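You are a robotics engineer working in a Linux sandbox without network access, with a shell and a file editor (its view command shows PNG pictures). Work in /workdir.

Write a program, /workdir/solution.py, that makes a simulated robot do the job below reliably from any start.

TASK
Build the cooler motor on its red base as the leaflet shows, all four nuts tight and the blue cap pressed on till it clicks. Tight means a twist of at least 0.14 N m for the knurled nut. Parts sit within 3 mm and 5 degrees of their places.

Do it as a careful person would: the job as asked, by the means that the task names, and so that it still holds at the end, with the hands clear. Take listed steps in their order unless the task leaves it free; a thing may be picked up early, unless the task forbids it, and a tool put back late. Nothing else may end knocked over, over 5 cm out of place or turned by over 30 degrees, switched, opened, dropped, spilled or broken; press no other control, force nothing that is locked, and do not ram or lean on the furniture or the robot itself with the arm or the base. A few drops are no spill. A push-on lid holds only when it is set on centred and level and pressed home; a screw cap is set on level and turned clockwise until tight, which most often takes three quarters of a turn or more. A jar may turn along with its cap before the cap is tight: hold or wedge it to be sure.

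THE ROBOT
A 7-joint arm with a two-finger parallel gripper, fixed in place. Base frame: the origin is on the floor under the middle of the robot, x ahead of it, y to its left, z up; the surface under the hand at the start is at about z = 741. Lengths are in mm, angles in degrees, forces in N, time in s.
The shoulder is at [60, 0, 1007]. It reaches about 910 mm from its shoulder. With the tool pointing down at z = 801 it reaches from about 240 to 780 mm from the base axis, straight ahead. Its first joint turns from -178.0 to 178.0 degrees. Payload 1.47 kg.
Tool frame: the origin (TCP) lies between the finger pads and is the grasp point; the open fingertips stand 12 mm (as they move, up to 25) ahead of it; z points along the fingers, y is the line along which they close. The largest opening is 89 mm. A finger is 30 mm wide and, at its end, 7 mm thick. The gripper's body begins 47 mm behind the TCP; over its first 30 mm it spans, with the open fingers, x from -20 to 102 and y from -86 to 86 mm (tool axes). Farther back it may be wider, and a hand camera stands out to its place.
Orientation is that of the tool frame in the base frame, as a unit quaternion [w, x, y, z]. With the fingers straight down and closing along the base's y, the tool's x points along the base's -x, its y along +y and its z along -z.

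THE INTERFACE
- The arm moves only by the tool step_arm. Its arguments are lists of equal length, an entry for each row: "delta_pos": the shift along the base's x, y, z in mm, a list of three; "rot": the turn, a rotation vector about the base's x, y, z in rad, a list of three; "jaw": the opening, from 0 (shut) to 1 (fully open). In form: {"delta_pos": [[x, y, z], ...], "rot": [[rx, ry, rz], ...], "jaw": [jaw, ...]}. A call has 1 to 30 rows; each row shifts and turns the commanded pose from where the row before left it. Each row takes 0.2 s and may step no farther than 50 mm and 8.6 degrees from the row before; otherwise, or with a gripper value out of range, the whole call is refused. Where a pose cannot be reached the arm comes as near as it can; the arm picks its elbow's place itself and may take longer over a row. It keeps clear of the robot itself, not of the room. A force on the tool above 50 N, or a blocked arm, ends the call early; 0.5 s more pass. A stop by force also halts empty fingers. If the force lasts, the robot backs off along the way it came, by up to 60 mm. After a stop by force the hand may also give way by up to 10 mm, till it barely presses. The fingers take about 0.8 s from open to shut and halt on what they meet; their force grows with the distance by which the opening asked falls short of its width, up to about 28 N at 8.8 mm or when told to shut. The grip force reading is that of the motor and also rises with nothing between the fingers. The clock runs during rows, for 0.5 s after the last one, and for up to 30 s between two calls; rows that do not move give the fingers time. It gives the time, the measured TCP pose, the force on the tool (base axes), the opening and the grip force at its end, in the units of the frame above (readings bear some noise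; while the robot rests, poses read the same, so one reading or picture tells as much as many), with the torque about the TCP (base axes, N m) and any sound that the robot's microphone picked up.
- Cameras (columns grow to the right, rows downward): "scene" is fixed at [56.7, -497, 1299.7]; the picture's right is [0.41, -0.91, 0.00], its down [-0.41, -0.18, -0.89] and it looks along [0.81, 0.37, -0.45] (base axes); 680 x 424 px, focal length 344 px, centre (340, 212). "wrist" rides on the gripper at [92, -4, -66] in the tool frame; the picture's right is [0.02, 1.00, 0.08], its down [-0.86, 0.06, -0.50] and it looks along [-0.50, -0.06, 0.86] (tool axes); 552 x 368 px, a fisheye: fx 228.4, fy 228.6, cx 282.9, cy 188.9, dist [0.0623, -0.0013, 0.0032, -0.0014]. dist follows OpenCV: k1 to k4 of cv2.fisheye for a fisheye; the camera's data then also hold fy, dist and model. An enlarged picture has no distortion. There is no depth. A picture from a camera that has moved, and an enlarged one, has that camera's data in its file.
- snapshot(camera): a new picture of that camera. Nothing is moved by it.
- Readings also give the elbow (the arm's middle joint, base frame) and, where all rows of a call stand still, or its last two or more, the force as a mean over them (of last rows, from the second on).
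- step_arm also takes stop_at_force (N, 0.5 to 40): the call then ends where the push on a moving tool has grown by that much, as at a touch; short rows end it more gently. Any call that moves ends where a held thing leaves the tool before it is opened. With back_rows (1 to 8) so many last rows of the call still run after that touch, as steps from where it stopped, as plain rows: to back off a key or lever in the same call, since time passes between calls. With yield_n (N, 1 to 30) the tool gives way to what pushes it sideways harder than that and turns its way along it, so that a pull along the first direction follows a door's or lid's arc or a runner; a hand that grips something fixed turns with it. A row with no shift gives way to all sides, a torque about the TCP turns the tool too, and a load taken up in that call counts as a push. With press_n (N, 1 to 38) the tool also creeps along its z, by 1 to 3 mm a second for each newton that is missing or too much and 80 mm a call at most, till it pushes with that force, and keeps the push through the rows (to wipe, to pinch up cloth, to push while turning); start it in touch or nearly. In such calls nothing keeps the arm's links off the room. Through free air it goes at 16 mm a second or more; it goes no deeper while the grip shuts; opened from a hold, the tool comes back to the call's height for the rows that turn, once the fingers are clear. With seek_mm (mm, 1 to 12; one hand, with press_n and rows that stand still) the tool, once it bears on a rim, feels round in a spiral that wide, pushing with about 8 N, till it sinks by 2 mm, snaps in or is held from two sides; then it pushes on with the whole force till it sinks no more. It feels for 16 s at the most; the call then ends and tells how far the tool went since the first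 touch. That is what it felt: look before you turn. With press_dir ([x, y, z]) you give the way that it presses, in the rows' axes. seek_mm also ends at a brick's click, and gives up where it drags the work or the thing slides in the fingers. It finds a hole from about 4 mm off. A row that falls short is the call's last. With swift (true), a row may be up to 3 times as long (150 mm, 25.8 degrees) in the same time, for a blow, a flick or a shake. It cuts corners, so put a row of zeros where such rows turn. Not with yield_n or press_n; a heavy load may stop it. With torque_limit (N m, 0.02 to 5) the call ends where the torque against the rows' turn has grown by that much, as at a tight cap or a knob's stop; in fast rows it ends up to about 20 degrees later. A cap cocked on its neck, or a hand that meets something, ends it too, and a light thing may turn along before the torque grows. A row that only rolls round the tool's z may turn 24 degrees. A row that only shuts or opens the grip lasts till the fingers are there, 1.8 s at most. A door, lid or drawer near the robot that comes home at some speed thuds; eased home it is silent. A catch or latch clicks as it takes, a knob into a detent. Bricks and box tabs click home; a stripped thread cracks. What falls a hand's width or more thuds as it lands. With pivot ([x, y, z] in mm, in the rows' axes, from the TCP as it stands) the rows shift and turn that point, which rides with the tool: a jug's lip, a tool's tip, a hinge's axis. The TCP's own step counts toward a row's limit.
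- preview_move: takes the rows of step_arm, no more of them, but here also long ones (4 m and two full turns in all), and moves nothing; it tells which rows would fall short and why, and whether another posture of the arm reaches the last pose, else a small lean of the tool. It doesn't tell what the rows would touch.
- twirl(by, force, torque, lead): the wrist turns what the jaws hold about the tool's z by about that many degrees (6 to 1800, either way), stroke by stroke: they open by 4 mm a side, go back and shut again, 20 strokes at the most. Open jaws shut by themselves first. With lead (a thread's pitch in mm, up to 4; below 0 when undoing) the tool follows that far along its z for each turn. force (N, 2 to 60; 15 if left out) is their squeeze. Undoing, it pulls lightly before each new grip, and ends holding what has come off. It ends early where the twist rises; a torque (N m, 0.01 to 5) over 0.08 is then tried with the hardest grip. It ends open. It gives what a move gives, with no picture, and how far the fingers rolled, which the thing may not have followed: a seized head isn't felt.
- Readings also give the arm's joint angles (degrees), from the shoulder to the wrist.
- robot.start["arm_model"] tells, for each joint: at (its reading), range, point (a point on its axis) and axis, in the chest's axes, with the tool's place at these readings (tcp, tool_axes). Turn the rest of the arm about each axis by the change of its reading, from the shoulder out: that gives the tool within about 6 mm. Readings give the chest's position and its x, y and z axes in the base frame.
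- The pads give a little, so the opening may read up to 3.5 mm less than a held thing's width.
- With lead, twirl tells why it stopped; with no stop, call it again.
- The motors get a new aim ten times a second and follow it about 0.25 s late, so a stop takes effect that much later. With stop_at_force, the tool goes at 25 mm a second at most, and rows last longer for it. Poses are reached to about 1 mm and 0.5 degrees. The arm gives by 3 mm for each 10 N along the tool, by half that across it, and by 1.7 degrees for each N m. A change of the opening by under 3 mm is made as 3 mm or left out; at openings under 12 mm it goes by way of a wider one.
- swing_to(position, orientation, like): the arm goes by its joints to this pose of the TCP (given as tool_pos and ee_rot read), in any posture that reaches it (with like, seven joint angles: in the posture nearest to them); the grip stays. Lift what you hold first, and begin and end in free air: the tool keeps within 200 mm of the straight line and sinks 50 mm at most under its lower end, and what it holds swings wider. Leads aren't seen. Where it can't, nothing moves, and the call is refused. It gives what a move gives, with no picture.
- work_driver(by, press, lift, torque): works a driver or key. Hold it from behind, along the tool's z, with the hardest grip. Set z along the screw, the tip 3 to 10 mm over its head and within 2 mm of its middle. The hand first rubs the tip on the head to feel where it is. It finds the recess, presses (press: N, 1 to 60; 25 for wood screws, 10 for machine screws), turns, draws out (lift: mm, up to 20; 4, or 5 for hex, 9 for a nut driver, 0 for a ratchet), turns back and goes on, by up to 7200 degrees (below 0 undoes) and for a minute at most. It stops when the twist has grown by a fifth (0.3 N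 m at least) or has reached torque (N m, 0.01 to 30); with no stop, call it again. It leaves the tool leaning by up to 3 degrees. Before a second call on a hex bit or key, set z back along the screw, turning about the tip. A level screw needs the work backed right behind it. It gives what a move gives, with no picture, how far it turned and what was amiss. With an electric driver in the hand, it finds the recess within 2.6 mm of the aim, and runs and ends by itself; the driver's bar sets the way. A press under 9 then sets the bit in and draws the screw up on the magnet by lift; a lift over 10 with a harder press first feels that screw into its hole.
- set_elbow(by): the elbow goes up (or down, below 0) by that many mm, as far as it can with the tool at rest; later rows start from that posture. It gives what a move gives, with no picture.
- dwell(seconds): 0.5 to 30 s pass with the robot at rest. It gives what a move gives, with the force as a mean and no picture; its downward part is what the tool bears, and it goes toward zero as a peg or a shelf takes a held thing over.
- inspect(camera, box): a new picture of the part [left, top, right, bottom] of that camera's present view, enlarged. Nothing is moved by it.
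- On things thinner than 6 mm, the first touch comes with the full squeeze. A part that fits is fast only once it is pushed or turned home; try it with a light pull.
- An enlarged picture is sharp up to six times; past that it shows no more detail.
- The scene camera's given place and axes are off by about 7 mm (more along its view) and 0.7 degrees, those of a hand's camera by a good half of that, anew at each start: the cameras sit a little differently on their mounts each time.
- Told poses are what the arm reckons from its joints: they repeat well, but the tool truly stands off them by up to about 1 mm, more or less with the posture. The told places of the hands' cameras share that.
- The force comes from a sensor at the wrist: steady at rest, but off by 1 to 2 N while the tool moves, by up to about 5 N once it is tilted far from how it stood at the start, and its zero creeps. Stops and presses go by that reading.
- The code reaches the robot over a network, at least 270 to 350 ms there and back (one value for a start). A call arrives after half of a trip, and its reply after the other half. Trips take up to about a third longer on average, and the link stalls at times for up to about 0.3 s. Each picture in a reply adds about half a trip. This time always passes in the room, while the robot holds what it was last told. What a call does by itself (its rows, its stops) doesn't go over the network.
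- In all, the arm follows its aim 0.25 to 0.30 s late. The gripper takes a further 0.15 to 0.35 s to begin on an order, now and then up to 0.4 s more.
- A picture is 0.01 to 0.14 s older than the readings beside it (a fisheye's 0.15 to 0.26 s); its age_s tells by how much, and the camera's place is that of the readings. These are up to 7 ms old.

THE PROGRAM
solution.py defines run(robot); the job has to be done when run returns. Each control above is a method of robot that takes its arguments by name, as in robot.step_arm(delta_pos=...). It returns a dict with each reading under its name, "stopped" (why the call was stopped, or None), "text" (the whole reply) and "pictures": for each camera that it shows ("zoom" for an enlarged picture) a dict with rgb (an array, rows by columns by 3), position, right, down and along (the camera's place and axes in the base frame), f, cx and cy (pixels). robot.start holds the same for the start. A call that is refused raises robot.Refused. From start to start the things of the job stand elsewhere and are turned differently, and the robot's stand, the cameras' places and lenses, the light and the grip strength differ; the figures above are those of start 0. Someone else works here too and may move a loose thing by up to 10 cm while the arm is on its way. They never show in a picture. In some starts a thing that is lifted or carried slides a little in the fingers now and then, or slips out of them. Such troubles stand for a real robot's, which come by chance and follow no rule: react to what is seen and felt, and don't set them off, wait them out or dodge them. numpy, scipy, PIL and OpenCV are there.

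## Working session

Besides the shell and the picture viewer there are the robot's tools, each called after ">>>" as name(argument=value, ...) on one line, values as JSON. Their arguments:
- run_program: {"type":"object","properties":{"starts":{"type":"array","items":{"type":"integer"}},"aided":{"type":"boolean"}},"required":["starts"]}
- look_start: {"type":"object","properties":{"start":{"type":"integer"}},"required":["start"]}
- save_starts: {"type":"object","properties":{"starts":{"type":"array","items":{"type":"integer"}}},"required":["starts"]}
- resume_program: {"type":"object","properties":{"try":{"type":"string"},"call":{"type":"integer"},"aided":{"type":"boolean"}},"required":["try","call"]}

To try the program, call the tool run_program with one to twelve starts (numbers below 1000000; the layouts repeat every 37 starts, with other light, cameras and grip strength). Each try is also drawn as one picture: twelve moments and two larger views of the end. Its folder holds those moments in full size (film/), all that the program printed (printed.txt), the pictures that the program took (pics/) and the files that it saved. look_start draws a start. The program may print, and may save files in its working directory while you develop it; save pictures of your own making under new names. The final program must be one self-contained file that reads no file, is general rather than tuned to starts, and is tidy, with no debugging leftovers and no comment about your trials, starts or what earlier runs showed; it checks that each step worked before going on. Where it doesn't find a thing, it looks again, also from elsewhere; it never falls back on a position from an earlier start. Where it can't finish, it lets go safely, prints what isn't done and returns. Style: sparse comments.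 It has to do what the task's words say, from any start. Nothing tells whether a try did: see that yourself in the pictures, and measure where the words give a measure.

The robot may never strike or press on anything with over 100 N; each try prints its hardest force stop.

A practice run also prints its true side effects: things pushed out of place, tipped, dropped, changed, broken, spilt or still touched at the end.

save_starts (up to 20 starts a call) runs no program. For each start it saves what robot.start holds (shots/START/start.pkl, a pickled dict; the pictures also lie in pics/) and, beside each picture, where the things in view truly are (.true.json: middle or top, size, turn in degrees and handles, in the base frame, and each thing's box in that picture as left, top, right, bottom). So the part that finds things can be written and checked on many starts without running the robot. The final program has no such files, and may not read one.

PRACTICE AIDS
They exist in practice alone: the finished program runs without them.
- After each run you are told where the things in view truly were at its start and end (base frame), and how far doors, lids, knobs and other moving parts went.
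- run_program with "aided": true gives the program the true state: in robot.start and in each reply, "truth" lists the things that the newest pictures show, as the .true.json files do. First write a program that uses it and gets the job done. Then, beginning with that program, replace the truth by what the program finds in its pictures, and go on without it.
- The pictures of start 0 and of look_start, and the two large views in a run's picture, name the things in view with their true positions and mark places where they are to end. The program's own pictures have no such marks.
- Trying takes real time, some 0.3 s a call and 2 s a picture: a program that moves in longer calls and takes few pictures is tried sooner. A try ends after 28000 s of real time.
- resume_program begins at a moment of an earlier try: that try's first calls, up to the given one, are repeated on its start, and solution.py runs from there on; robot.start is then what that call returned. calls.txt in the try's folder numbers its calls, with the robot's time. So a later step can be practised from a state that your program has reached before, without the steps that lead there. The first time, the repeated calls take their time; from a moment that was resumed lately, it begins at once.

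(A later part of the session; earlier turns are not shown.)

```bash
cd /workdir && cat src/a_geom.py src/b_fit.py
```

```text
"""Builds the cooler motor: finds the parts with the wrist camera and fits them in the leaflet's order."""
import contextlib
import copy
from collections import namedtuple
from functools import lru_cache

import cv2
import numpy as np
from scipy import ndimage
from scipy.optimize import least_squares
from scipy.spatial.transform import Rotation

cv2.setNumThreads(1)

UP = np.array([0.0, 0.0, 1.0])


class Trouble(Exception):
    """A step that did not work."""


# ---------------------------------------------------------------- geometry

def unit(v):
    return v / (np.linalg.norm(v, axis=-1, keepdims=True) + 1e-12)


def norm(v):
    return float(np.linalg.norm(v))


def wrap(angle, period=360.0):
    return (angle + period / 2) % period - period / 2


def turn(axis, degrees):
    return Rotation.from_rotvec(np.radians(degrees) * np.asarray(axis, float)).as_matrix()


def from_rotvec(w):
    return Rotation.from_rotvec(w).as_matrix()


def rotvec(R):
    return Rotation.from_matrix(R).as_rotvec()


def heading(v):
    return float(np.degrees(np.arctan2(v[1], v[0])))


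def along(degrees):
    return np.array([np.cos(np.radians(degrees)), np.sin(np.radians(degrees)), 0.0])


def at_height(p, z):
    return np.array([p[0], p[1], z], float)


def aligning(a, b):
    """The smallest rotation that takes direction a to direction b."""
    w = np.cross(a, b)
    return from_rotvec(unit(w) * np.arctan2(norm(w), a @ b))


def tool_axes(yaw, lean=0.0):
    """Fingers down with the camera towards yaw; lean swings the fingertips towards the camera's side."""
    return turn(UP, yaw) @ turn([0, 1, 0], -lean) @ np.diag([1.0, -1.0, -1.0])


class Pose:
    """Place, axes and scale of a thing."""

    def __init__(self, p, R=None, s=1.0):
        self.p = np.array(p, float)
        self.R = np.eye(3) if R is None else np.array(R, float)
        self.s = s
        self.score = self.share = 0.0

    def __call__(self, points):
        return self.s * np.asarray(points, float) @ self.R.T + self.p

    def __matmul__(self, other):
        return Pose(self(other.p), self.R @ other.R, self.s * other.s)

    def inverse(self):
        return Pose(-self.R.T @ self.p / self.s, self.R.T, 1 / self.s)

    def shifted(self, d):
        return Pose(self.p + d, self.R, self.s)

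    def turned(self, R, about):
        """Turned by R round one of its own points."""
        pivot = self(about)
        return Pose(pivot + R @ (self.p - pivot), R @ self.R, self.s)

    def spun(self, degrees, about=(0, 0, 0), axis=UP):
        return self.turned(turn(axis, degrees), about)

    @property
    def yaw(self):
        return heading(self.R[:, 0])

    @property
    def tilt(self):
        return float(np.degrees(np.arccos(np.clip(self.R[2, 2], -1, 1))))


def upright(p, yaw=0.0, s=1.0):
    return Pose(p, turn(UP, yaw), s)


# ---------------------------------------------------------------- pictures and edge fitting

def sample(image, uv):
    uv = np.asarray(uv, np.float32)
    return cv2.remap(image, uv[..., 0], uv[..., 1], cv2.INTER_LINEAR, borderMode=cv2.BORDER_CONSTANT)


class View:
    """An enlarged wrist picture, with the pose of the tool and of the camera on it."""

    def __init__(self, picture, tool, mount, width):
        self.rgb = np.asarray(picture["rgb"], np.uint8)
        self.f = picture["f"]
        self.c = np.array([picture["cx"], picture["cy"]]) - 0.5
        self.tool, self.mount, self.width = tool, mount, width

    @property
    def camera(self):
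        return self.tool @ self.mount

    def corrected(self, mount, slant):
        view = copy.copy(self)
        view.tool, view.mount = slanted(self.tool, slant), mount
        return view

    def project(self, points):
        q = self.camera.inverse()(points)
        return self.c + self.f * q[..., :2] / np.maximum(q[..., 2:], 1.0)

    def ray(self, uv):
        q = (np.asarray(uv, float) - self.c) / self.f
        return unit(np.concatenate([q, np.ones_like(q[..., :1])], -1)) @ self.camera.R.T

    def on_plane(self, uv, z):
        d, eye = self.ray(uv), self.camera.p
        return eye + d * (z - eye[2]) / np.minimum(d[..., 2:], -0.05)

    def pixels_per_mm(self, point):
        return self.f / max(self.camera.inverse()(point)[2], 1.0)

    def shows(self, points, margin=3):
        """Which points lie in the picture and not behind the hand."""
        uv = self.project(points)
        seen = np.all((uv > margin) & (uv < np.array(self.rgb.shape[1::-1]) - 1 - margin), axis=-1)
        local = self.tool.inverse()(points)
        for low, high in hand_boxes(self.width):
            seen &= ~behind_box(self.mount.p, local, low, high)
        return seen

    def response(self, uv, normal, sign, blur):
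        """The slope across edges at uv (edges by samples): as it is, and as a share of the whole slope."""
        gx, gy, strength = slopes(self, max(1.0, round(blur * 2) / 2))
        g = sample(gx, uv) * normal[:, None, :1] + sample(gy, uv) * normal[:, None, 1:]
        value = np.sqrt((g * g).mean(-1))
        wrong = np.einsum("ijk,ik->ij", g, sign) > 0
        value = np.where(wrong, -value, value)
        return value, value / np.maximum(sample(strength, uv), 0.1)


@lru_cache(maxsize=3)
def slopes(view, blur):
    soft = cv2.GaussianBlur(view.rgb.astype(np.float32), (0, 0), blur)
    gx = cv2.Scharr(soft, cv2.CV_32F, 1, 0, scale=1 / 32)
    gy = cv2.Scharr(soft, cv2.CV_32F, 0, 1, scale=1 / 32)
    grey = np.full((1, 3), 1 / 3, np.float32)
    floor = (0.5 + 0.012 * cv2.transform(soft, grey)) * float(1.5 / np.hypot(blur, 1.1))
    return gx, gy, np.sqrt(cv2.transform(gx * gx + gy * gy, grey) + floor ** 2)


def behind_box(eye, points, low, high):
    d = points - eye
    d = np.where(np.abs(d) < 1e-9, 1e-9, d)
    a, b = (low - eye) / d, (high - eye) / d
    near, far = np.minimum(a, b).max(-1), np.maximum(a, b).min(-1)
    return (near < far) & (far > 0) & (near < 1)


def behind_cylinder(eye, points, x, y, r, z0, z1):
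    d = points - eye
    e = eye[:2] - (x, y)
    a, b = (d[:, :2] ** 2).sum(1) + 1e-9, d[:, :2] @ e
    disc = b * b - a * (e @ e - r * r)
    root = np.sqrt(np.maximum(disc, 0))
    dz = np.where(np.abs(d[:, 2]) < 1e-9, 1e-9, d[:, 2])
    t0, t1 = (z0 - eye[2]) / dz, (z1 - eye[2]) / dz
    near = np.maximum((-b - root) / a, np.minimum(t0, t1))
    far = np.minimum((-b + root) / a, np.maximum(t0, t1))
    return (disc > 0) & (near < far) & (far > 0) & (near < 1)


def finger_tip(width):
    """How far the fingertips stand ahead of the TCP at this opening."""
    return float(np.sqrt(55.0 ** 2 - (width / 2 - 8.9) ** 2) - 29.5)


def hand_boxes(width):
    """Pads, finger backs and linkage as boxes in the tool frame."""
    h, tip = width / 2, finger_tip(width)
    side = [(15.5, h, h + 7.5, tip - 41, tip), (9, h + 7, h + 15, tip - 41, tip - 6),
            (15.5, h + 2, h + 20, tip - 56, tip - 41), (8, h + 18, h + 33, tip - 66, tip - 50),
            (8, h + 18, min(h + 51, 88), -85, tip - 62)]
    return [(np.array([-x, min(k * y0, k * y1), z0]), np.array([x, max(k * y0, k * y1), z1]))
            for x, y0, y1, z0, z1 in side for k in (1, -1)]


# An edge's sign is the way that the colour changes from its outer to its inner side.
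BRIGHT, DARK, ANY = (1, 1, 1), (-1, -1, -1), (0, 0, 0)
RED, NOT_RED, BLUE = (1, -1, 0), (-1, 1, 0), (-1, 0, 1)


def ring(r, z, sign, at=(0, 0), n=40, arc=(0, 360)):
    """Edge samples are rows of point, tangent, outward direction and sign."""
    a = np.radians(arc[0] + (np.arange(n) + 0.5) * (arc[1] - arc[0]) / n)
    out = np.stack([np.cos(a), np.sin(a), 0 * a], 1)
    return np.hstack([out * r + (*at, z), np.cross(UP, out), out, np.tile(sign, (n, 1))])


def line(p, q, out, sign, n=10):
    p, q = np.array(p, float), np.array(q, float)
    t = (np.arange(n)[:, None] + 0.5) / n
    return np.hstack([p + t * (q - p), np.tile([*unit(q - p), *out, *sign], (n, 1))])


def repeated(count, *edges):
    edges = np.vstack(edges)
    return np.vstack([np.hstack([edges[:, i:i + 3] @ turn(UP, 360 * k / count).T for i in (0, 3, 6)]
                                + [edges[:, 9:]]) for k in range(count)])


class Shape:
    """Edges of a thing, cylinders whose outlines show (walls) and cylinders that hide edges (solids)."""

    def __init__(self, edges, walls=(), solids=()):
        self.edges, self.walls, self.solids = np.vstack(edges), list(walls), list(solids)
        self.middle = np.array([0, 0, np.median(self.edges[:, 2])])

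    def seen_in(self, view, pose):
        eye = pose.inverse()(view.camera.p)
        rows = [self.edges]
        for x, y, r, z0, z1, sign in self.walls:
            d = eye[:2] - (x, y)
            if norm(d) > r + 0.15 * abs(eye[2] - z1):
                for k in (1, -1):
                    out = along(heading(d) + k * np.degrees(np.arccos(r / norm(d))))
                    rows.append(line(out * r + (x, y, z0), out * r + (x, y, z1), out, sign))
        rows = np.vstack(rows)
        for x, y, r, z0, z1 in self.solids:
            rows = rows[~behind_cylinder(eye, rows[:, :3], x, y, r - 0.15, z0 + 0.15, z1 - 0.15)]
        total = max(len(rows), 1)
        rows = rows[view.shows(pose(rows[:, :3] + 0.4 * rows[:, 6:9]))]
        points = pose(rows[:, :3])
        uv = view.project(points)
        tangent = unit(view.project(points + 0.1 * rows[:, 3:6] @ pose.R.T) - uv)
        normal = np.stack([-tangent[:, 1], tangent[:, 0]], 1)
        outward = view.project(points + 0.1 * rows[:, 6:9] @ pose.R.T) - uv
        normal *= np.where((normal * outward).sum(1) < 0, -1, 1)[:, None]
        return points, uv, normal.astype(np.float32), rows[:, 9:].astype(np.float32), len(rows) / total


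def search(view, shape, poses, reach):
    """The best of these poses, each also shifted in the picture by up to reach mm, and its score."""
    best = -1.0, poses[0]
    for pose in poses:
        middle = pose(shape.middle)
        span = reach * view.pixels_per_mm(middle)
        step = max(1.5, span / 20)
        _, uv, normal, sign, share = shape.seen_in(view, pose)
        if len(uv) < 8:
            continue
        grid = np.arange(-int(span / step), int(span / step) + 1) * step
        shifts = np.stack(np.meshgrid(grid, grid), -1).reshape(-1, 2)
        scores = view.response(uv[:, None] + shifts, normal, sign, 0.6 * step)[1].mean(0) * min(1, share / 0.5)
        k = int(scores.argmax())
        if scores[k] > best[0]:
            found = view.on_plane(view.project(middle) + shifts[k], middle[2])
            best = float(scores[k]), pose.shifted(found - middle)
    return best


def edge_offsets(view, uv, normal, sign, reach):
    """For each edge sample, how many pixels along its normal the picture's edge lies, and how clear it is."""
    t = np.linspace(-reach, reach, 2 * int(min(reach * 2, 14)) + 1)
    value, share = view.response(uv[:, None] + t[:, None] * normal[:, None], normal, sign, reach / 6)
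    peak = (value[:, 1:-1] >= value[:, :-2]) & (value[:, 1:-1] > value[:, 2:]) & (value[:, 1:-1] > 0)
    merit = np.sqrt(np.abs(value)) * share ** 2 * np.exp(-(t / reach) ** 2)
    k = (merit[:, 1:-1] * peak).argmax(1) + 1
    i = np.arange(len(uv))
    a, b, c = value[i, k - 1], value[i, k], value[i, k + 1]
    fine = np.clip(0.5 * (a - c) / np.minimum(a - 2 * b + c, -1e-6), -1, 1)
    return t[k] + fine * (t[1] - t[0]), peak[i, k - 1] * np.clip(share[i, k], 0, 1) ** 4


def fit(views, shape, start, sigma, frame=np.eye(3), reach=1.0):
    """Moves the shape onto the pictures' edges. sigma limits shift (mm), turn (degrees) and scale, in frame's axes.

    The pose that comes back has a score: the share of its visible edges that were found.
    """
    sigma = np.maximum(np.array(sigma, float) * [1, 1, 1, *np.radians([1, 1, 1]), 1], 1e-7)
    pose, total = Pose(start.p, start.R, start.s), np.zeros(7)
    for scale in (1, 1, 0.6, 0.35, 0.2, 0.1, 0):
        middle = pose(shape.middle)
        rows, errors, weights, limits, shares = [], [], [], [], []
        for view in views:
            points, uv, normal, sign, share = shape.seen_in(view, pose)
            shares.append(share)
            if len(uv) < 8:
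                continue
            density = view.pixels_per_mm(middle)
            window = max(2.5, 0.3 * density, reach * scale * density)
            error, weight = edge_offsets(view, uv, normal, sign, window)
            g = np.stack([((view.project(points + 0.1 * e) - uv) * normal).sum(1) * 10 for e in np.eye(3)], 1)
            arm = points - middle
            rows.append(np.hstack([g @ frame, np.cross(arm, g) @ frame, (g * arm).sum(1, keepdims=True)]))
            errors.append(error), weights.append(weight), limits.append(np.full(len(uv), window))
        if not rows:
            return pose
        J, error, weight, window = np.vstack(rows) * sigma, *map(np.concatenate, (errors, weights, limits))
        x = np.zeros(7)
        for soft in (0.6, 0.3, 0.2, 0.2):
            w = weight / (1 + ((error - J @ x) / (soft * window)) ** 2) ** 2
            x = np.linalg.solve(J.T @ (J * w[:, None]) + np.eye(7), J.T @ (w * error) - total)
        left = (error - J @ x) / window
        total += x
        x *= sigma
        R, s = from_rotvec(frame @ x[3:6]) @ pose.R, pose.s * (1 + x[6])
        pose = Pose(middle + frame @ x[:3] - s * R @ shape.middle, R, s)
        pose.score = float(np.mean(np.sqrt(weight) * np.exp(-(left / 0.55) ** 2)))
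        pose.share = float(np.mean(shares))
    return pose
```

```bash
cd /workdir && cat src/c_shapes.py src/d_arm.py
```

```text
# ---------------------------------------------------------------- the parts, in mm at scale 1

PITCH = 32.0
STUD_TOP = 103.8
SEAT_TOP = 26.1
CORNERS = [(PITCH, PITCH), (-PITCH, PITCH), (-PITCH, -PITCH), (PITCH, -PITCH)]
DIAGONAL, ACROSS = along(45), along(135)

PLATE_EDGES = repeated(4, line((59.7, -44, 12.3), (59.7, 44, 12.3), (1, 0, 0), RED, 16),
                       ring(15.2, 12.3, RED, (44.5, 44.5), 4, (0, 90)))
STUD_TIPS = repeated(4, ring(1.9, STUD_TOP, ANY, CORNERS[0], 16))

SHAPES = {
    "plate": Shape([PLATE_EDGES, ring(16.6, 26.1, DARK, n=30), ring(19.85, 25.6, BRIGHT, n=30)]),
    "base": Shape([PLATE_EDGES, STUD_TIPS, ring(16.6, 26.1, DARK), ring(19.85, 25.6, BRIGHT)]),
    "stud": Shape([ring(1.9, 0, ANY), ring(2.9, -1.0, ANY)], [(0, 0, 2.9, -14, -2, ANY)], [(0, 0, 1.9, -9, 0)]),
    "shaft": Shape([ring(4.3, 0, ANY), ring(5.82, -1.5, ANY)], solids=[(0, 0, 4.3, -9, 0)]),
    "stand": Shape([ring(33.3, 17.9, RED, n=60), ring(8.6, 17.9, DARK, n=16)]),
    "board": Shape([repeated(2, line((45.7, -85, 9.5), (45.7, 85, 9.5), (1, 0, 0), RED, 30),
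                             line((-45, 85.3, 9.5), (45, 85.3, 9.5), (0, 1, 0), RED, 20))]),
    "bearing": Shape([ring(13.0, 9.6, DARK, n=60), ring(8.66, 9.6, BRIGHT), ring(6.0, 8.3, DARK, n=24),
                      ring(15.5, 8.6, BRIGHT, n=24)]),
    "spacer": Shape([ring(3.25, 25.8, DARK), ring(6.15, 26.1, BRIGHT)], [(0, 0, 6.25, 1, 25, ANY)]),
    "stator": Shape([repeated(4, ring(3.55, 29.0, DARK, CORNERS[0], 20)),
                     repeated(4, line((40.2, -31, 29.0), (40.2, 31, 29.0), (1, 0, 0), ANY, 14)),
                     repeated(4, ring(8.7, 29.0, ANY, (31.5, 31.5), 4, (0, 90)))],
                    solids=[(0, 0, 36.5, 29, 38)]),
    "rotor": Shape([ring(4.3, 128.2, ANY, n=24), ring(5.82, 126.7, ANY, n=24), ring(20.2, 40.9, BRIGHT, n=48),
                    ring(22.4, 37, ANY, n=32)],
                   [(0, 0, 5.85, 42, 125, ANY), (0, 0, 22.4, 19, 35, ANY)], [(0, 0, 5.85, 40, 126), (0, 0, 21, 37, 40.5)]),
    "bracket": Shape([repeated(4, ring(3.5, 4.8, NOT_RED, CORNERS[0], 16)),
                      repeated(4, ring(8.4, 5.5, RED, CORNERS[0], 14, (-60, 150))),
                      repeated(4, *[line(22 * DIAGONAL + k * 6.95 * ACROSS + 5.5 * UP,
                                         38 * DIAGONAL + k * 6.95 * ACROSS + 5.5 * UP, k * ACROSS, RED, 5) for k in (1, -1)]),
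                      ring(16.85, 13.5, DARK), ring(20.05, 13.1, RED)], solids=[(0, 0, 20.2, 5, 13)]),
    "nut": Shape([ring(8.8, 11.85, BRIGHT, n=50), ring(3.25, 11.0, DARK, n=24)]),
    "sleeve": Shape([ring(6.1, 16.55, DARK), ring(6.87, 17.3, DARK, n=20), ring(9.2, 16.8, ANY), ring(9.2, 0.2, DARK)],
                    [(0, 0, 9.2, 1, 16, DARK)], [(0, 0, 9.2, 0, 16)]),
    "fan": Shape([ring(6.0, 20.1, DARK), ring(49.9, 2.5, BRIGHT, n=64), ring(14.3, 20.7, BRIGHT),
                  repeated(8, *[line((20, k * 1.05, 10.5), (48, k * 1.05, 10.5), (0, k, 0), BRIGHT, 4) for k in (1, -1)])]),
    "cap": Shape([ring(9.1, 15.6, BRIGHT), ring(10.7, 11.5, ANY), ring(10.6, 0.4, BLUE)],
                 [(0, 0, 10.7, 1, 11, BLUE)], [(0, 0, 10.6, 0, 11.5), (0, 0, 9.1, 0, 15.6)]),
}

# width: where it is gripped; grip: the fingertips' height on it; period: its symmetry, 0 if it is round.
Part = namedtuple("Part", "count radius height width grip period")
PARTS = {
    "board": Part(1, 97, 20, 0, 0, 180),
    "stand": Part(1, 33.5, 18, 0, 0, 0),
    "fan": Part(1, 50, 20.8, 29, 12.5, 45),
    "stator": Part(1, 54, 41, 80.4, 11, 90),
    "bracket": Part(1, 54, 13.6, 40.4, 7, 90),
    "rotor": Part(1, 22.5, 128.2, 11.7, 93, 0),
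    "bearing": Part(2, 15.3, 9.75, 30.5, 4, 0),
    "nut": Part(4, 10, 11.85, 19.3, 4.5, 0),
    "cap": Part(1, 10.7, 18, 21.4, 3, 0),
    "spacer": Part(8, 6.3, 26.6, 12.3, 15, 0),
    "sleeve": Part(1, 9.2, 17.3, 18.4, 6, 0),
}
BOARD_TOP = 9.6
PLATE_TOP = 12.7


def roller(r, z0, z1, sign=ANY):
    return Shape([ring(r, z0, sign, n=24), ring(r, z1, sign, n=24)], [(0, 0, r, z0, z1, sign)] * 2, [(0, 0, r, z0, z1)])


# Parts that can lie on their side: tilt and height of the axis, and where along it the lowest finger corner goes.
Lying = namedtuple("Lying", "shape tilt height corner")
LYING = {
    "rotor": Lying(Shape([ring(22.4, 19.3, ANY), ring(21.2, 40.3, ANY), ring(21.2, 16, ANY, n=20),
                          ring(5.82, 127, ANY, n=14), ring(5.82, 1.2, ANY, n=10)],
                         [(0, 0, 3.3, 46, 84, BRIGHT), (0, 0, 3.3, 84, 126, BRIGHT), (0, 0, 22.4, 19, 37, ANY)],
                         [(0, 0, 22.4, 19.3, 37), (0, 0, 21.2, 16, 40.3), (0, 0, 5.82, 126, 127), (0, 0, 5.82, 1.2, 16)]),
                   100.3, 28.4, 68),
    "spacer": Lying(roller(6.25, 0.4, 26.2), 90, 6.25, 18.5),
    "sleeve": Lying(roller(9.2, 0.4, 16.9, DARK), 90, 9.2, 16),
    "nut": Lying(roller(9.7, 0.5, 11.4), 90, 9.6, 11),
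    "cap": Lying(Shape([ring(10.6, 0.4, ANY), ring(9.1, 15.6, ANY)], [(0, 0, 10.7, 1, 11, BLUE)] * 2,
                       [(0, 0, 10.6, 0.4, 11.5), (0, 0, 9.1, 0.4, 15.6)]), 90, 10.7, 11.5),
}


def shape_of(kind, pose):
    return LYING[kind].shape if pose.tilt > 45 else SHAPES[kind]


# The leaflet's steps, with heights of each part's underside above that of the base: where it meets its guide (mouth),
# where it is surely on it (caught), how far it is led by the fingers (release) and where it ends (home).
Step = namedtuple("Step", "kind guide mouth caught release home")
SHAFT_TOP = 148.3
STEPS = {
    "lower bearing": Step("bearing", "seat", SEAT_TOP, 25.3, 23.0, 18.3),
    "lower spacer": Step("spacer", "stud", STUD_TOP, 98.0, 19.0, PLATE_TOP),
    "stator": Step("stator", "seat", 92.4, 86.0, 27.9, 27.9),
    "rotor": Step("rotor", "seat", 52.0, 24.0, 20.1, 20.1),
    "upper spacer": Step("spacer", "stud", STUD_TOP, 98.0, 56.9, 56.9),
    "bracket": Step("bracket", "shaft", SHAFT_TOP, 98.0, 83.4, 83.4),
    "upper bearing": Step("bearing", "shaft", SHAFT_TOP, 145.0, 142.0, 89.3),
    "nut": Step("nut", "stud", STUD_TOP, 98.5, 95.5, 89.2),
    "sleeve": Step("sleeve", "shaft", SHAFT_TOP, 145.0, 99.2, 99.2),
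    "fan": Step("fan", "shaft", SHAFT_TOP, 145.0, 116.2, 116.2),
    "cap": Step("cap", "shaft", SHAFT_TOP, 147.0, 141.0, 138.0),
}

# ---------------------------------------------------------------- the arm

SHOULDER = np.array([60.0, 0.0, 1007.0])
FULL_OPEN = 88.7
GIVE = 0.7  # mm that the arm yields for each newton from below


def azimuth(p):
    return heading(p - SHOULDER)


def stretch(p, R):
    """How far the wrist is from the shoulder at this tool pose; the straight arm measures 649 mm."""
    d = p - 247 * R[:, 2] - SHOULDER
    axial = d @ R[:, 2]
    return float(np.hypot(axial, norm(d - axial * R[:, 2]) - 76))


def lean_and_yaw(pose):
    lean = aligning(-UP, pose.R[:, 2])
    outward = azimuth(pose.p)
    return rotvec(lean), outward + wrap(heading(lean.T @ pose.R[:, 0]) - outward)


def within_reach(pose):
    while stretch(pose.p, pose.R) > 639:
        pose = pose.shifted(-2 * along(azimuth(pose.p)))
    return pose


def path(start, goal, step, ease=True):
    """Poses along a straight line; the yaw never passes the wrist's end stop."""
    (lean0, yaw0), (lean1, yaw1) = lean_and_yaw(start), lean_and_yaw(goal)
    rows = max(norm(goal.p - start.p) / step, np.hypot(yaw1 - yaw0, np.degrees(norm(lean1 - lean0))) / 7, 0.01)
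    speeds = np.ones(int(np.ceil(rows)))
    if ease and rows * step > 8:
        speeds = np.r_[0.3, 0.7, np.ones(int(np.ceil(max(rows - 2, 0)))), 0.65, 0.3, 0.05]
    return [Pose(start.p + t * (goal.p - start.p),
                 from_rotvec(lean0 + t * (lean1 - lean0)) @ tool_axes(yaw0 + t * (yaw1 - yaw0)))
            for t in np.cumsum(speeds) / speeds.sum()]


def roll(start, yaw, p, rate=23.0):
    """Poses that turn the upright tool round its own axis to this yaw, while it goes to p."""
    by = yaw - lean_and_yaw(start)[1]
    return [Pose(start.p + t * (p - start.p), start.R @ turn(UP, -t * by))
            for t in np.linspace(0, 1, int(abs(by) / rate) + 2)[1:]]


def slanted(pose, slant):
    """The true pose of a tool that leans by slant (degrees, round its outward and sideways axes) more than it reads."""
    return Pose(pose.p, from_rotvec(turn(UP, azimuth(pose.p)) @ np.radians([*slant, 0])) @ pose.R)


def camera_pose(picture):
    axes = np.array([picture["right"], picture["down"], picture["along"]]).T
    return Pose(picture["position"], Rotation.from_matrix(axes).as_matrix())


class Arm:
    def __init__(self, robot):
        self.robot, self.slant, self.sounds = robot, (0, 0), ""
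        self.read(robot.start)
        self.aim, self.samples, self.zero = self.tool, 1, self.force
        self.jaw = min(1.0, self.width / FULL_OPEN)
        self.lens = robot.snapshot(camera="wrist")["pictures"]["wrist"]
        self.told_mount = self.mount = self.tool.inverse() @ camera_pose(self.lens)

    def call(self, control, **arguments):
        try:
            return getattr(self.robot, control)(**arguments)
        except self.robot.Refused as refusal:
            raise Trouble(f"{control} was refused: {refusal}") from None

    def read(self, reply):
        w, x, y, z = reply["ee_rot"]
        self.tool = slanted(Pose(reply["tool_pos"], Rotation.from_quat([x, y, z, w]).as_matrix()), self.slant)
        self.width = reply["grip_width"]
        self.force = np.array(reply["wrist_force"], float)
        self.twist = reply["torque"][2]
        self.sounds += str(reply.get("heard") or "")
        self.reply = reply
        return reply

    def lost_aim(self):
        self.aim, self.samples = self.tool, 0

    def rows(self, poses, touching=False, **options):
        """Runs through the poses; the aim is kept in step with where the arm lands on average."""
        for i in range(0, len(poses), 30):
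            chain = [self.aim] + poses[i:i + 30]
            reply = self.read(self.call(
                "step_arm",
                delta_pos=[(b.p - a.p).round(5).tolist() for a, b in zip(chain, chain[1:])],
                rot=[rotvec(b.R @ a.R.T).round(7).tolist() for a, b in zip(chain, chain[1:])],
                jaw=[self.jaw] * (len(chain) - 1), **options))
            self.aim = chain[-1]
            if reply["stopped"] and "stop_at_force" in options:
                nearest = min(chain, key=lambda pose: norm(pose.p - self.tool.p))
                self.aim, self.samples = Pose(at_height(nearest.p, self.tool.p[2]), nearest.R), min(self.samples, 1)
                break
            if reply["stopped"] or norm(self.tool.p - self.aim.p) > 20 + norm(self.force):
                self.lost_aim()
                break
            if not options and not touching and norm(chain[-1].p - chain[0].p) > 10:
                self.samples = min(self.samples + 1, 6)
                self.aim = Pose(self.aim.p + (self.tool.p - self.aim.p) / self.samples,
                                from_rotvec(rotvec(self.tool.R @ self.aim.R.T) / self.samples) @ self.aim.R)
        return reply["stopped"]

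    def follow(self, *goals, step=45):
        """Straight moves through free air, from one pose to the next."""
        poses = [self.aim]
        for goal in goals:
            poses += path(poses[-1], goal, step)
        stopped = self.rows(poses[1:] + poses[-1:])
        for _ in range(3):
            if not stopped and 1.5 < norm(self.tool.p - goal.p) < 25:
                self.lost_aim()
                stopped = self.rows(path(self.aim, goal, step) + [goal])
        if stopped or norm(self.tool.p - goal.p) > 5:
            raise Trouble(f"the arm stopped on its way: {stopped or 'out of reach'}")
        self.zero = self.force

    def go(self, p, R=None, step=45):
        self.follow(Pose(p, self.aim.R if R is None else R), step=step)

    def lift(self, by, step=20):
        self.follow(within_reach(self.aim.shifted(by * UP)), step=step)

    def feel(self, p, force, step=3.0):
        """A slow move that ends at a touch; tells whether it did."""
        return bool(self.rows(path(self.aim, Pose(p, self.aim.R), step, ease=False), stop_at_force=force))

    def push(self, force, floor):
        """Bears down until the tool is at floor or pushes this hard, then eases off; gives the height reached.

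        Under load the arm also yields outwards, so the aim is led inwards to keep the side force near zero.
        """
        reach = self.aim.p - SHOULDER
        lead, stuck, start = along(heading(reach)) * (reach[2] - 50) / norm(reach[:2]), 0.7, self.tool.p
        for _ in range(40):
            load, height = self.force - self.zero, self.tool.p[2]
            if load[2] > force - 1 or height < floor + 0.3:
                break
            step = float(np.clip(GIVE * (force - load[2]), 1.2, 6 if load[2] > 8 else 4))
            if self.rows([self.aim.shifted(0.3 * at_height(load, 0) + step * (stuck * lead - UP))] * 2):
                break
            stuck = float(np.clip(1 - (height - self.tool.p[2]) / step, 0.2, 1))
            log("   push", self.force - self.zero, self.tool.p - start, self.aim.p - self.tool.p)
        reached = self.tool.p
        self.rows(path(self.aim, Pose(reached, self.aim.R), 10, ease=False), touching=True)
        return reached[2]

    def grip(self, width):
        self.jaw = float(np.clip(width / FULL_OPEN, 0, 1))
        self.rows([self.aim])
        return self.width

    def weigh(self):
        self.read(self.call("dwell", seconds=0.5))
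        return self.force

    def unwind(self, p, R):
        """Goes by the joints into the plain posture, with the elbow up."""
        outward = azimuth(p)
        x, y, z, w = Rotation.from_matrix(R).as_quat().tolist()
        like = [outward, 20, 0, 90, 0, 70, outward - lean_and_yaw(Pose(p, R))[1]]
        self.read(self.call("swing_to", position=np.asarray(p, float).tolist(), orientation=[w, x, y, z], like=like))
        self.aim, self.samples = slanted(Pose(p, R), self.slant), 3
        if self.reply["stopped"] or norm(self.tool.p - p) > 3:
            self.lost_aim()

    def look(self, point, radius):
        """An enlarged picture of a ball round the point."""
        lens = self.lens
        centre = (self.tool @ self.mount).inverse()(point)
        side = aligning(UP, unit(centre))
        q = centre + radius * np.array([along(a) for a in range(0, 360, 30)]) @ side.T
        theta = np.arctan2(np.hypot(q[:, 0], q[:, 1]), q[:, 2])
        bent = theta * (1 + sum(k * theta ** (2 * i + 2) for i, k in enumerate(lens["dist"])))
        uv = unit(q[:, :2]) * bent[:, None] * (lens["f"], lens["fy"]) + (lens["cx"], lens["cy"])
        size = np.array(lens["rgb"].shape[1::-1])
        low = np.clip(uv.min(0), 0, size - 24)
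        high = np.clip(uv.max(0), low + 24, size)
        reply = self.call("inspect", camera="wrist", box=[int(round(v)) for v in (*low, *high)])
        picture = reply["pictures"]["zoom"]
        tool = slanted(camera_pose(picture) @ self.told_mount.inverse(), self.slant)
        return View(picture, tool, self.mount, self.width)
```

```bash
cd /workdir && cat src/e_find.py src/f_room.py
```

```text
# ---------------------------------------------------------------- finding things

def top_view(view, z, step):
    """The picture as seen from straight above at height z, the place of each of its pixels, and which are seen."""
    corners = view.on_plane(np.array([[0, 0], [0, 1], [1, 0], [1, 1]]) * view.rgb.shape[1::-1], z)
    low, high = corners.min(0), corners.max(0)
    x, y = np.meshgrid(np.arange(low[0], high[0], step), np.arange(low[1], high[1], step))
    points = np.stack([x, y, np.full_like(x, z)], -1)
    shrink = step * view.pixels_per_mm(corners.mean(0))
    image = sample(cv2.GaussianBlur(view.rgb.astype(np.float32), (0, 0), max(0.8 * shrink, 0.8)), view.project(points))
    return image, points, ndimage.binary_erosion(view.shows(points), iterations=2)


def scan(view, shape, poses, step, count):
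    """Likely places of the shape anywhere in the picture, as (score, pose); poses give its height and turns."""
    level = poses[0](shape.middle)[2]
    image, points, seen = top_view(view, level, step)
    slope = np.stack([cv2.Scharr(image, cv2.CV_32F, 1 - k, k, scale=1 / 32) for k in (0, 1)]) * seen[..., None]
    floor = 1.0 + 0.025 * image.mean(2)
    fields = {}
    for sign in {tuple(row) for row in shape.edges[:, 9:]} | {wall[5] for wall in shape.walls}:
        gx, gy = slope @ unit(np.array(sign if any(sign) else BRIGHT, np.float32))
        size = np.sqrt(gx * gx + gy * gy + floor ** 2)
        gx, gy = gx / size, gy / size
        fields[sign] = (-gx, -gy) if any(sign) else (gx * gx - gy * gy, 2 * gx * gy)
    centre = view.on_plane(np.array(view.rgb.shape[1::-1]) / 2, level)
    best, which = np.zeros(seen.shape, np.float32), np.zeros(seen.shape, int)
    for k, pose in enumerate(poses):
        _, uv, normal, signs, _ = shape.seen_in(view, pose.shifted(centre - pose(shape.middle)))
        if len(uv) < 8:
            continue
        flat = view.on_plane(uv, level)
        tx, ty = unit(view.on_plane(uv + normal[:, ::-1] * (1, -1), level) - flat)[:, :2].T
        nx, ny = ty, -tx
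        cells = np.round((flat - centre)[:, :2] / step).astype(int)
        half = np.abs(cells).max()
        score = np.zeros_like(best)
        for sign, pair in fields.items():
            mine = (signs == sign).all(1)
            for field, weight in zip(pair, (nx, ny) if any(sign) else (nx * nx - ny * ny, 2 * nx * ny)):
                kernel = np.zeros((2 * half + 1,) * 2, np.float32)
                np.add.at(kernel, (cells[mine, 1] + half, cells[mine, 0] + half), weight[mine] / len(uv))
                score += cv2.filter2D(field, -1, kernel, borderType=cv2.BORDER_CONSTANT)
        which[score > best] = k
        best = np.maximum(best, score)
    peaks = np.argwhere((best == ndimage.maximum_filter(best, 13)) & (best > 0.2))
    found = []
    for i, j in sorted(peaks, key=lambda ij: -best[tuple(ij)])[:count]:
        pose = poses[which[i, j]]
        found.append((float(best[i, j]), pose.shifted(points[i, j] - pose(shape.middle))))
    return found


def calibrate(views, told, base, table=None):
    """The camera's true mount, the tool's slant and the base's pose, from pictures of the base from several sides."""
    marks = np.array([(k * x, k * y, z) for x, y in CORNERS for k, z in ((1.7, 12.3), (1, STUD_TOP))])

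    def unpack(x):
        return told @ Pose(x[:3], from_rotvec(np.radians(x[3:6]))), x[6:8], upright(x[8:11], x[11], x[12] / 100)

    def misfit(x, seen):
        mount, slant, pose = unpack(x)
        rest = [x[:3] / 4, x[3:8] / 0.4, [0 if table is None else (x[10] - table) / 0.05]]
        for view, points, rays in seen:
            q = view.corrected(mount, slant).camera.inverse()(pose(points))
            rest.append(np.cross(q, rays).ravel() / 0.2)
        return np.concatenate(rest)

    x = np.r_[np.zeros(8), base.p, base.yaw, 100 * base.s]
    for name, points, reach in (("plate", marks[::2], 20), ("base", marks, 3), ("base", marks, 1)):
        mount, slant, base = unpack(x)
        sizes = (0.94, 0.96, 0.98, 1, 1.02, 1.04, 1.06) if name == "plate" else (1,)
        seen = []
        for raw in views:
            view = raw.corrected(mount, slant)
            _, pose = search(view, SHAPES[name], [Pose(base.p, base.R, base.s * k) for k in sizes], reach)
            pose = fit([view], SHAPES[name], pose, [3, 3, 3, 0.5, 0.5, 2, 0], reach=min(reach, 2.5))
            if pose.score > 0.45:
                seen.append((raw, points, unit(view.camera.inverse()(pose(points)))))
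        if len(seen) < 5:
            raise Trouble("the base does not show well enough to calibrate the camera")
        result = least_squares(misfit, x, args=(seen,), loss="soft_l1")
        x = result.x
    log("calibrated", x, 0.2 * float(np.sqrt(np.mean(result.fun[9:] ** 2))))
    if np.sqrt(np.mean(result.fun[9:] ** 2)) > 2:
        raise Trouble("the pictures of the base do not agree")
    return unpack(x)


def colour(view, pose, r, z):
    points = pose(ring(r, z, ANY)[:, :3])
    points = points[view.shows(points)]
    if not len(points):
        return np.ones(3)
    return np.median(sample(view.rgb, view.project(points)[None])[0], axis=0) + 4


def colour_fits(view, kind, pose):
    """Whether the thing's colour, set against that of the table, suits its kind."""
    table = np.median(view.rgb[::8, ::8].reshape(-1, 3), axis=0) + 4
    probe = {"plate": (56, 12), "bracket": (18.5, 13.5), "nut": (6.5, 11.8), "cap": (6, 16), "sleeve": (6, 16)}
    if kind not in probe:
        return True
    r, g, b = colour(view, pose, *probe[kind])
    if kind == "nut":
        return (r + g) / 2 > 1.12 * b or b > 215
    if kind == "cap":
        return b > 1.35 * r
    if kind == "sleeve":
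        return g < 0.9 * colour(view, pose, 22, 0)[1] and g < table[1]
    return r > 1.3 * g


def find_leaflet(views, z):
    """The two ends of the leaflet's foot: the longest straight step from table to paper."""
    step = 2.0
    x, y = np.meshgrid(np.arange(600, 1100, step), np.arange(-520, 520, step), indexing="ij")
    points = np.stack([x, y, np.full_like(x, z)], -1)
    light, nearest = np.full(x.shape, np.nan, np.float32), np.full(x.shape, np.inf)
    for view in views:
        distance = np.linalg.norm(points - view.camera.p, axis=-1)
        better = view.shows(points) & (distance < nearest)
        light[better] = np.log(sample(view.rgb, view.project(points)).min(-1) + 10.0)[better]
        nearest[better] = distance[better]
    light = ndimage.median_filter(light, 3)
    longest, ends = 250 / step, None
    u, v = np.meshgrid(np.arange(-160, 160, step), np.arange(-480, 480, step), indexing="ij")
    for yaw in np.arange(-45, 45, 1.0):
        grid = np.array([830, 0, z]) + u[..., None] * along(yaw) + v[..., None] * along(yaw + 90)
        image = ndimage.map_coordinates(light, [(grid[..., 0] - 600) / step, (grid[..., 1] + 520) / step],
                                        order=0, cval=np.nan)
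        rises = np.minimum(image[7:-2], image[9:]) - np.maximum(image[3:-6], image[:-9]) > 0.25
        rises = ndimage.binary_closing(rises, np.ones((1, 8)))
        runs, count = ndimage.label(rises, [[0, 0, 0], [1, 1, 1], [0, 0, 0]])
        for rows, columns in ndimage.find_objects(runs):
            if columns.stop - columns.start > longest:
                longest = columns.stop - columns.start
                ends = grid[rows.start + 5, [columns.start, columns.stop - 1]]
    return ends


# ---------------------------------------------------------------- room for the hand

def box_points(low, high, step):
    axes = [np.linspace(a, b, int(np.ceil((b - a) / step)) + 1) for a, b in zip(low, high)]
    points = np.stack(np.meshgrid(*axes), -1).reshape(-1, 3)
    return points[((points == low) | (points == high)).any(1)]


@lru_cache(maxsize=64)
def hand_points(width):
    body = [((-25, -52, -85), (25, 52, -48)), ((-38, -50, -155), (38, 50, -85)), ((-58, -18, -123), (-33, 18, -84))]
    return np.vstack([box_points(low, high, 8) for low, high in hand_boxes(width)]
                     + [box_points(np.array(low, float), np.array(high, float), 13) for low, high in body])


def hand_balls(tool, width, mount):
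    """The hand, its camera and the forearm as rows of centre and radius."""
    hand = tool(hand_points(round(width)))
    housing = mount([0, 0, -13])
    balls = [(*tool(housing), 20), (*tool([0, 0, -175]), 48)]
    balls += [(*tool(housing + t * (np.array([35, 0, -125]) - housing)), 11) for t in (0.35, 0.6, 0.85)]
    flange = tool([0, 0, -247])
    inward = SHOULDER - flange
    wrist = flange + 76 * unit(inward - (inward @ tool.R[:, 2]) * tool.R[:, 2])
    balls += [(*flange, 55), (*wrist, 62), (*tool([0, 0, -210]), 46)]
    balls += [(*(wrist + k * unit(SHOULDER - wrist)), 58) for k in (60, 120, 180)]
    return np.vstack([np.c_[hand, np.zeros(len(hand))], balls])


def clearance(balls, columns):
    """The smallest gap between balls and columns that stand on the table (rows of x, y, radius and top)."""
    columns = columns[columns[:, 3] > (balls[:, 2] - balls[:, 3]).min() - 40]
    if not len(columns):
        return 40.0
    side = np.hypot(balls[:, :1] - columns[:, 0], balls[:, 1:2] - columns[:, 1]) - columns[:, 2]
    over = balls[:, 2:3] - columns[:, 3]
    gap = np.where((side > 0) & (over > 0), np.hypot(side, over), np.maximum(side, over))
    return float(min(40.0, (gap - balls[:, 3:]).min()))


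def columns_of(kind, pose):
    part = PARTS[kind]
    if pose.tilt > 20:
        radii = [(z, 7 if kind == "rotor" and not 12 < z < 45 else part.radius)
                 for z in np.linspace(0, part.height, int(part.height / 8) + 2)]
        return [(*pose([0, 0, z])[:2], r * pose.s, pose([0, 0, z])[2] + r * pose.s) for z, r in radii]
    local = {
        "board": [(x, y, 12, 10) for x in np.linspace(-36, 36, 5) for y in np.linspace(-76, 76, 10)]
                 + [(x, y, 4, 20) for x in (-23.5, 23.5) for y in (-63, -21, 21, 63)],
        "rotor": [(0, 0, 22.5, 41), (0, 0, 7, 128)],
        "fan": [(0, 0, 50, 10.5), (0, 0, 15, 21)],
        "stator": [(0, 0, 41, 41)] + [(x * 0.75, y * 0.75, 20, 29) for x, y in CORNERS],
        "bracket": [(0, 0, 21, 14)] + [(x * k, y * k, 9, 6) for x, y in CORNERS for k in (0.65, 1)],
    }.get(kind, [(0, 0, part.radius, part.height)])
    return [(*pose([x, y, z])[:2], r * pose.s, pose([x, y, z])[2]) for x, y, r, z in local]


def leaflet_columns(ends):
    """The card leans back by about 30 degrees from its foot."""
    if ends is None:
        return []
    back = np.cross(unit(ends[1] - ends[0]), UP)
    return [(*(foot + (d + 12) * back)[:2], 16, foot[2] + 1.8 * d + 25)
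            for foot in np.linspace(*ends, 22) for d in range(0, 160, 15)]
```

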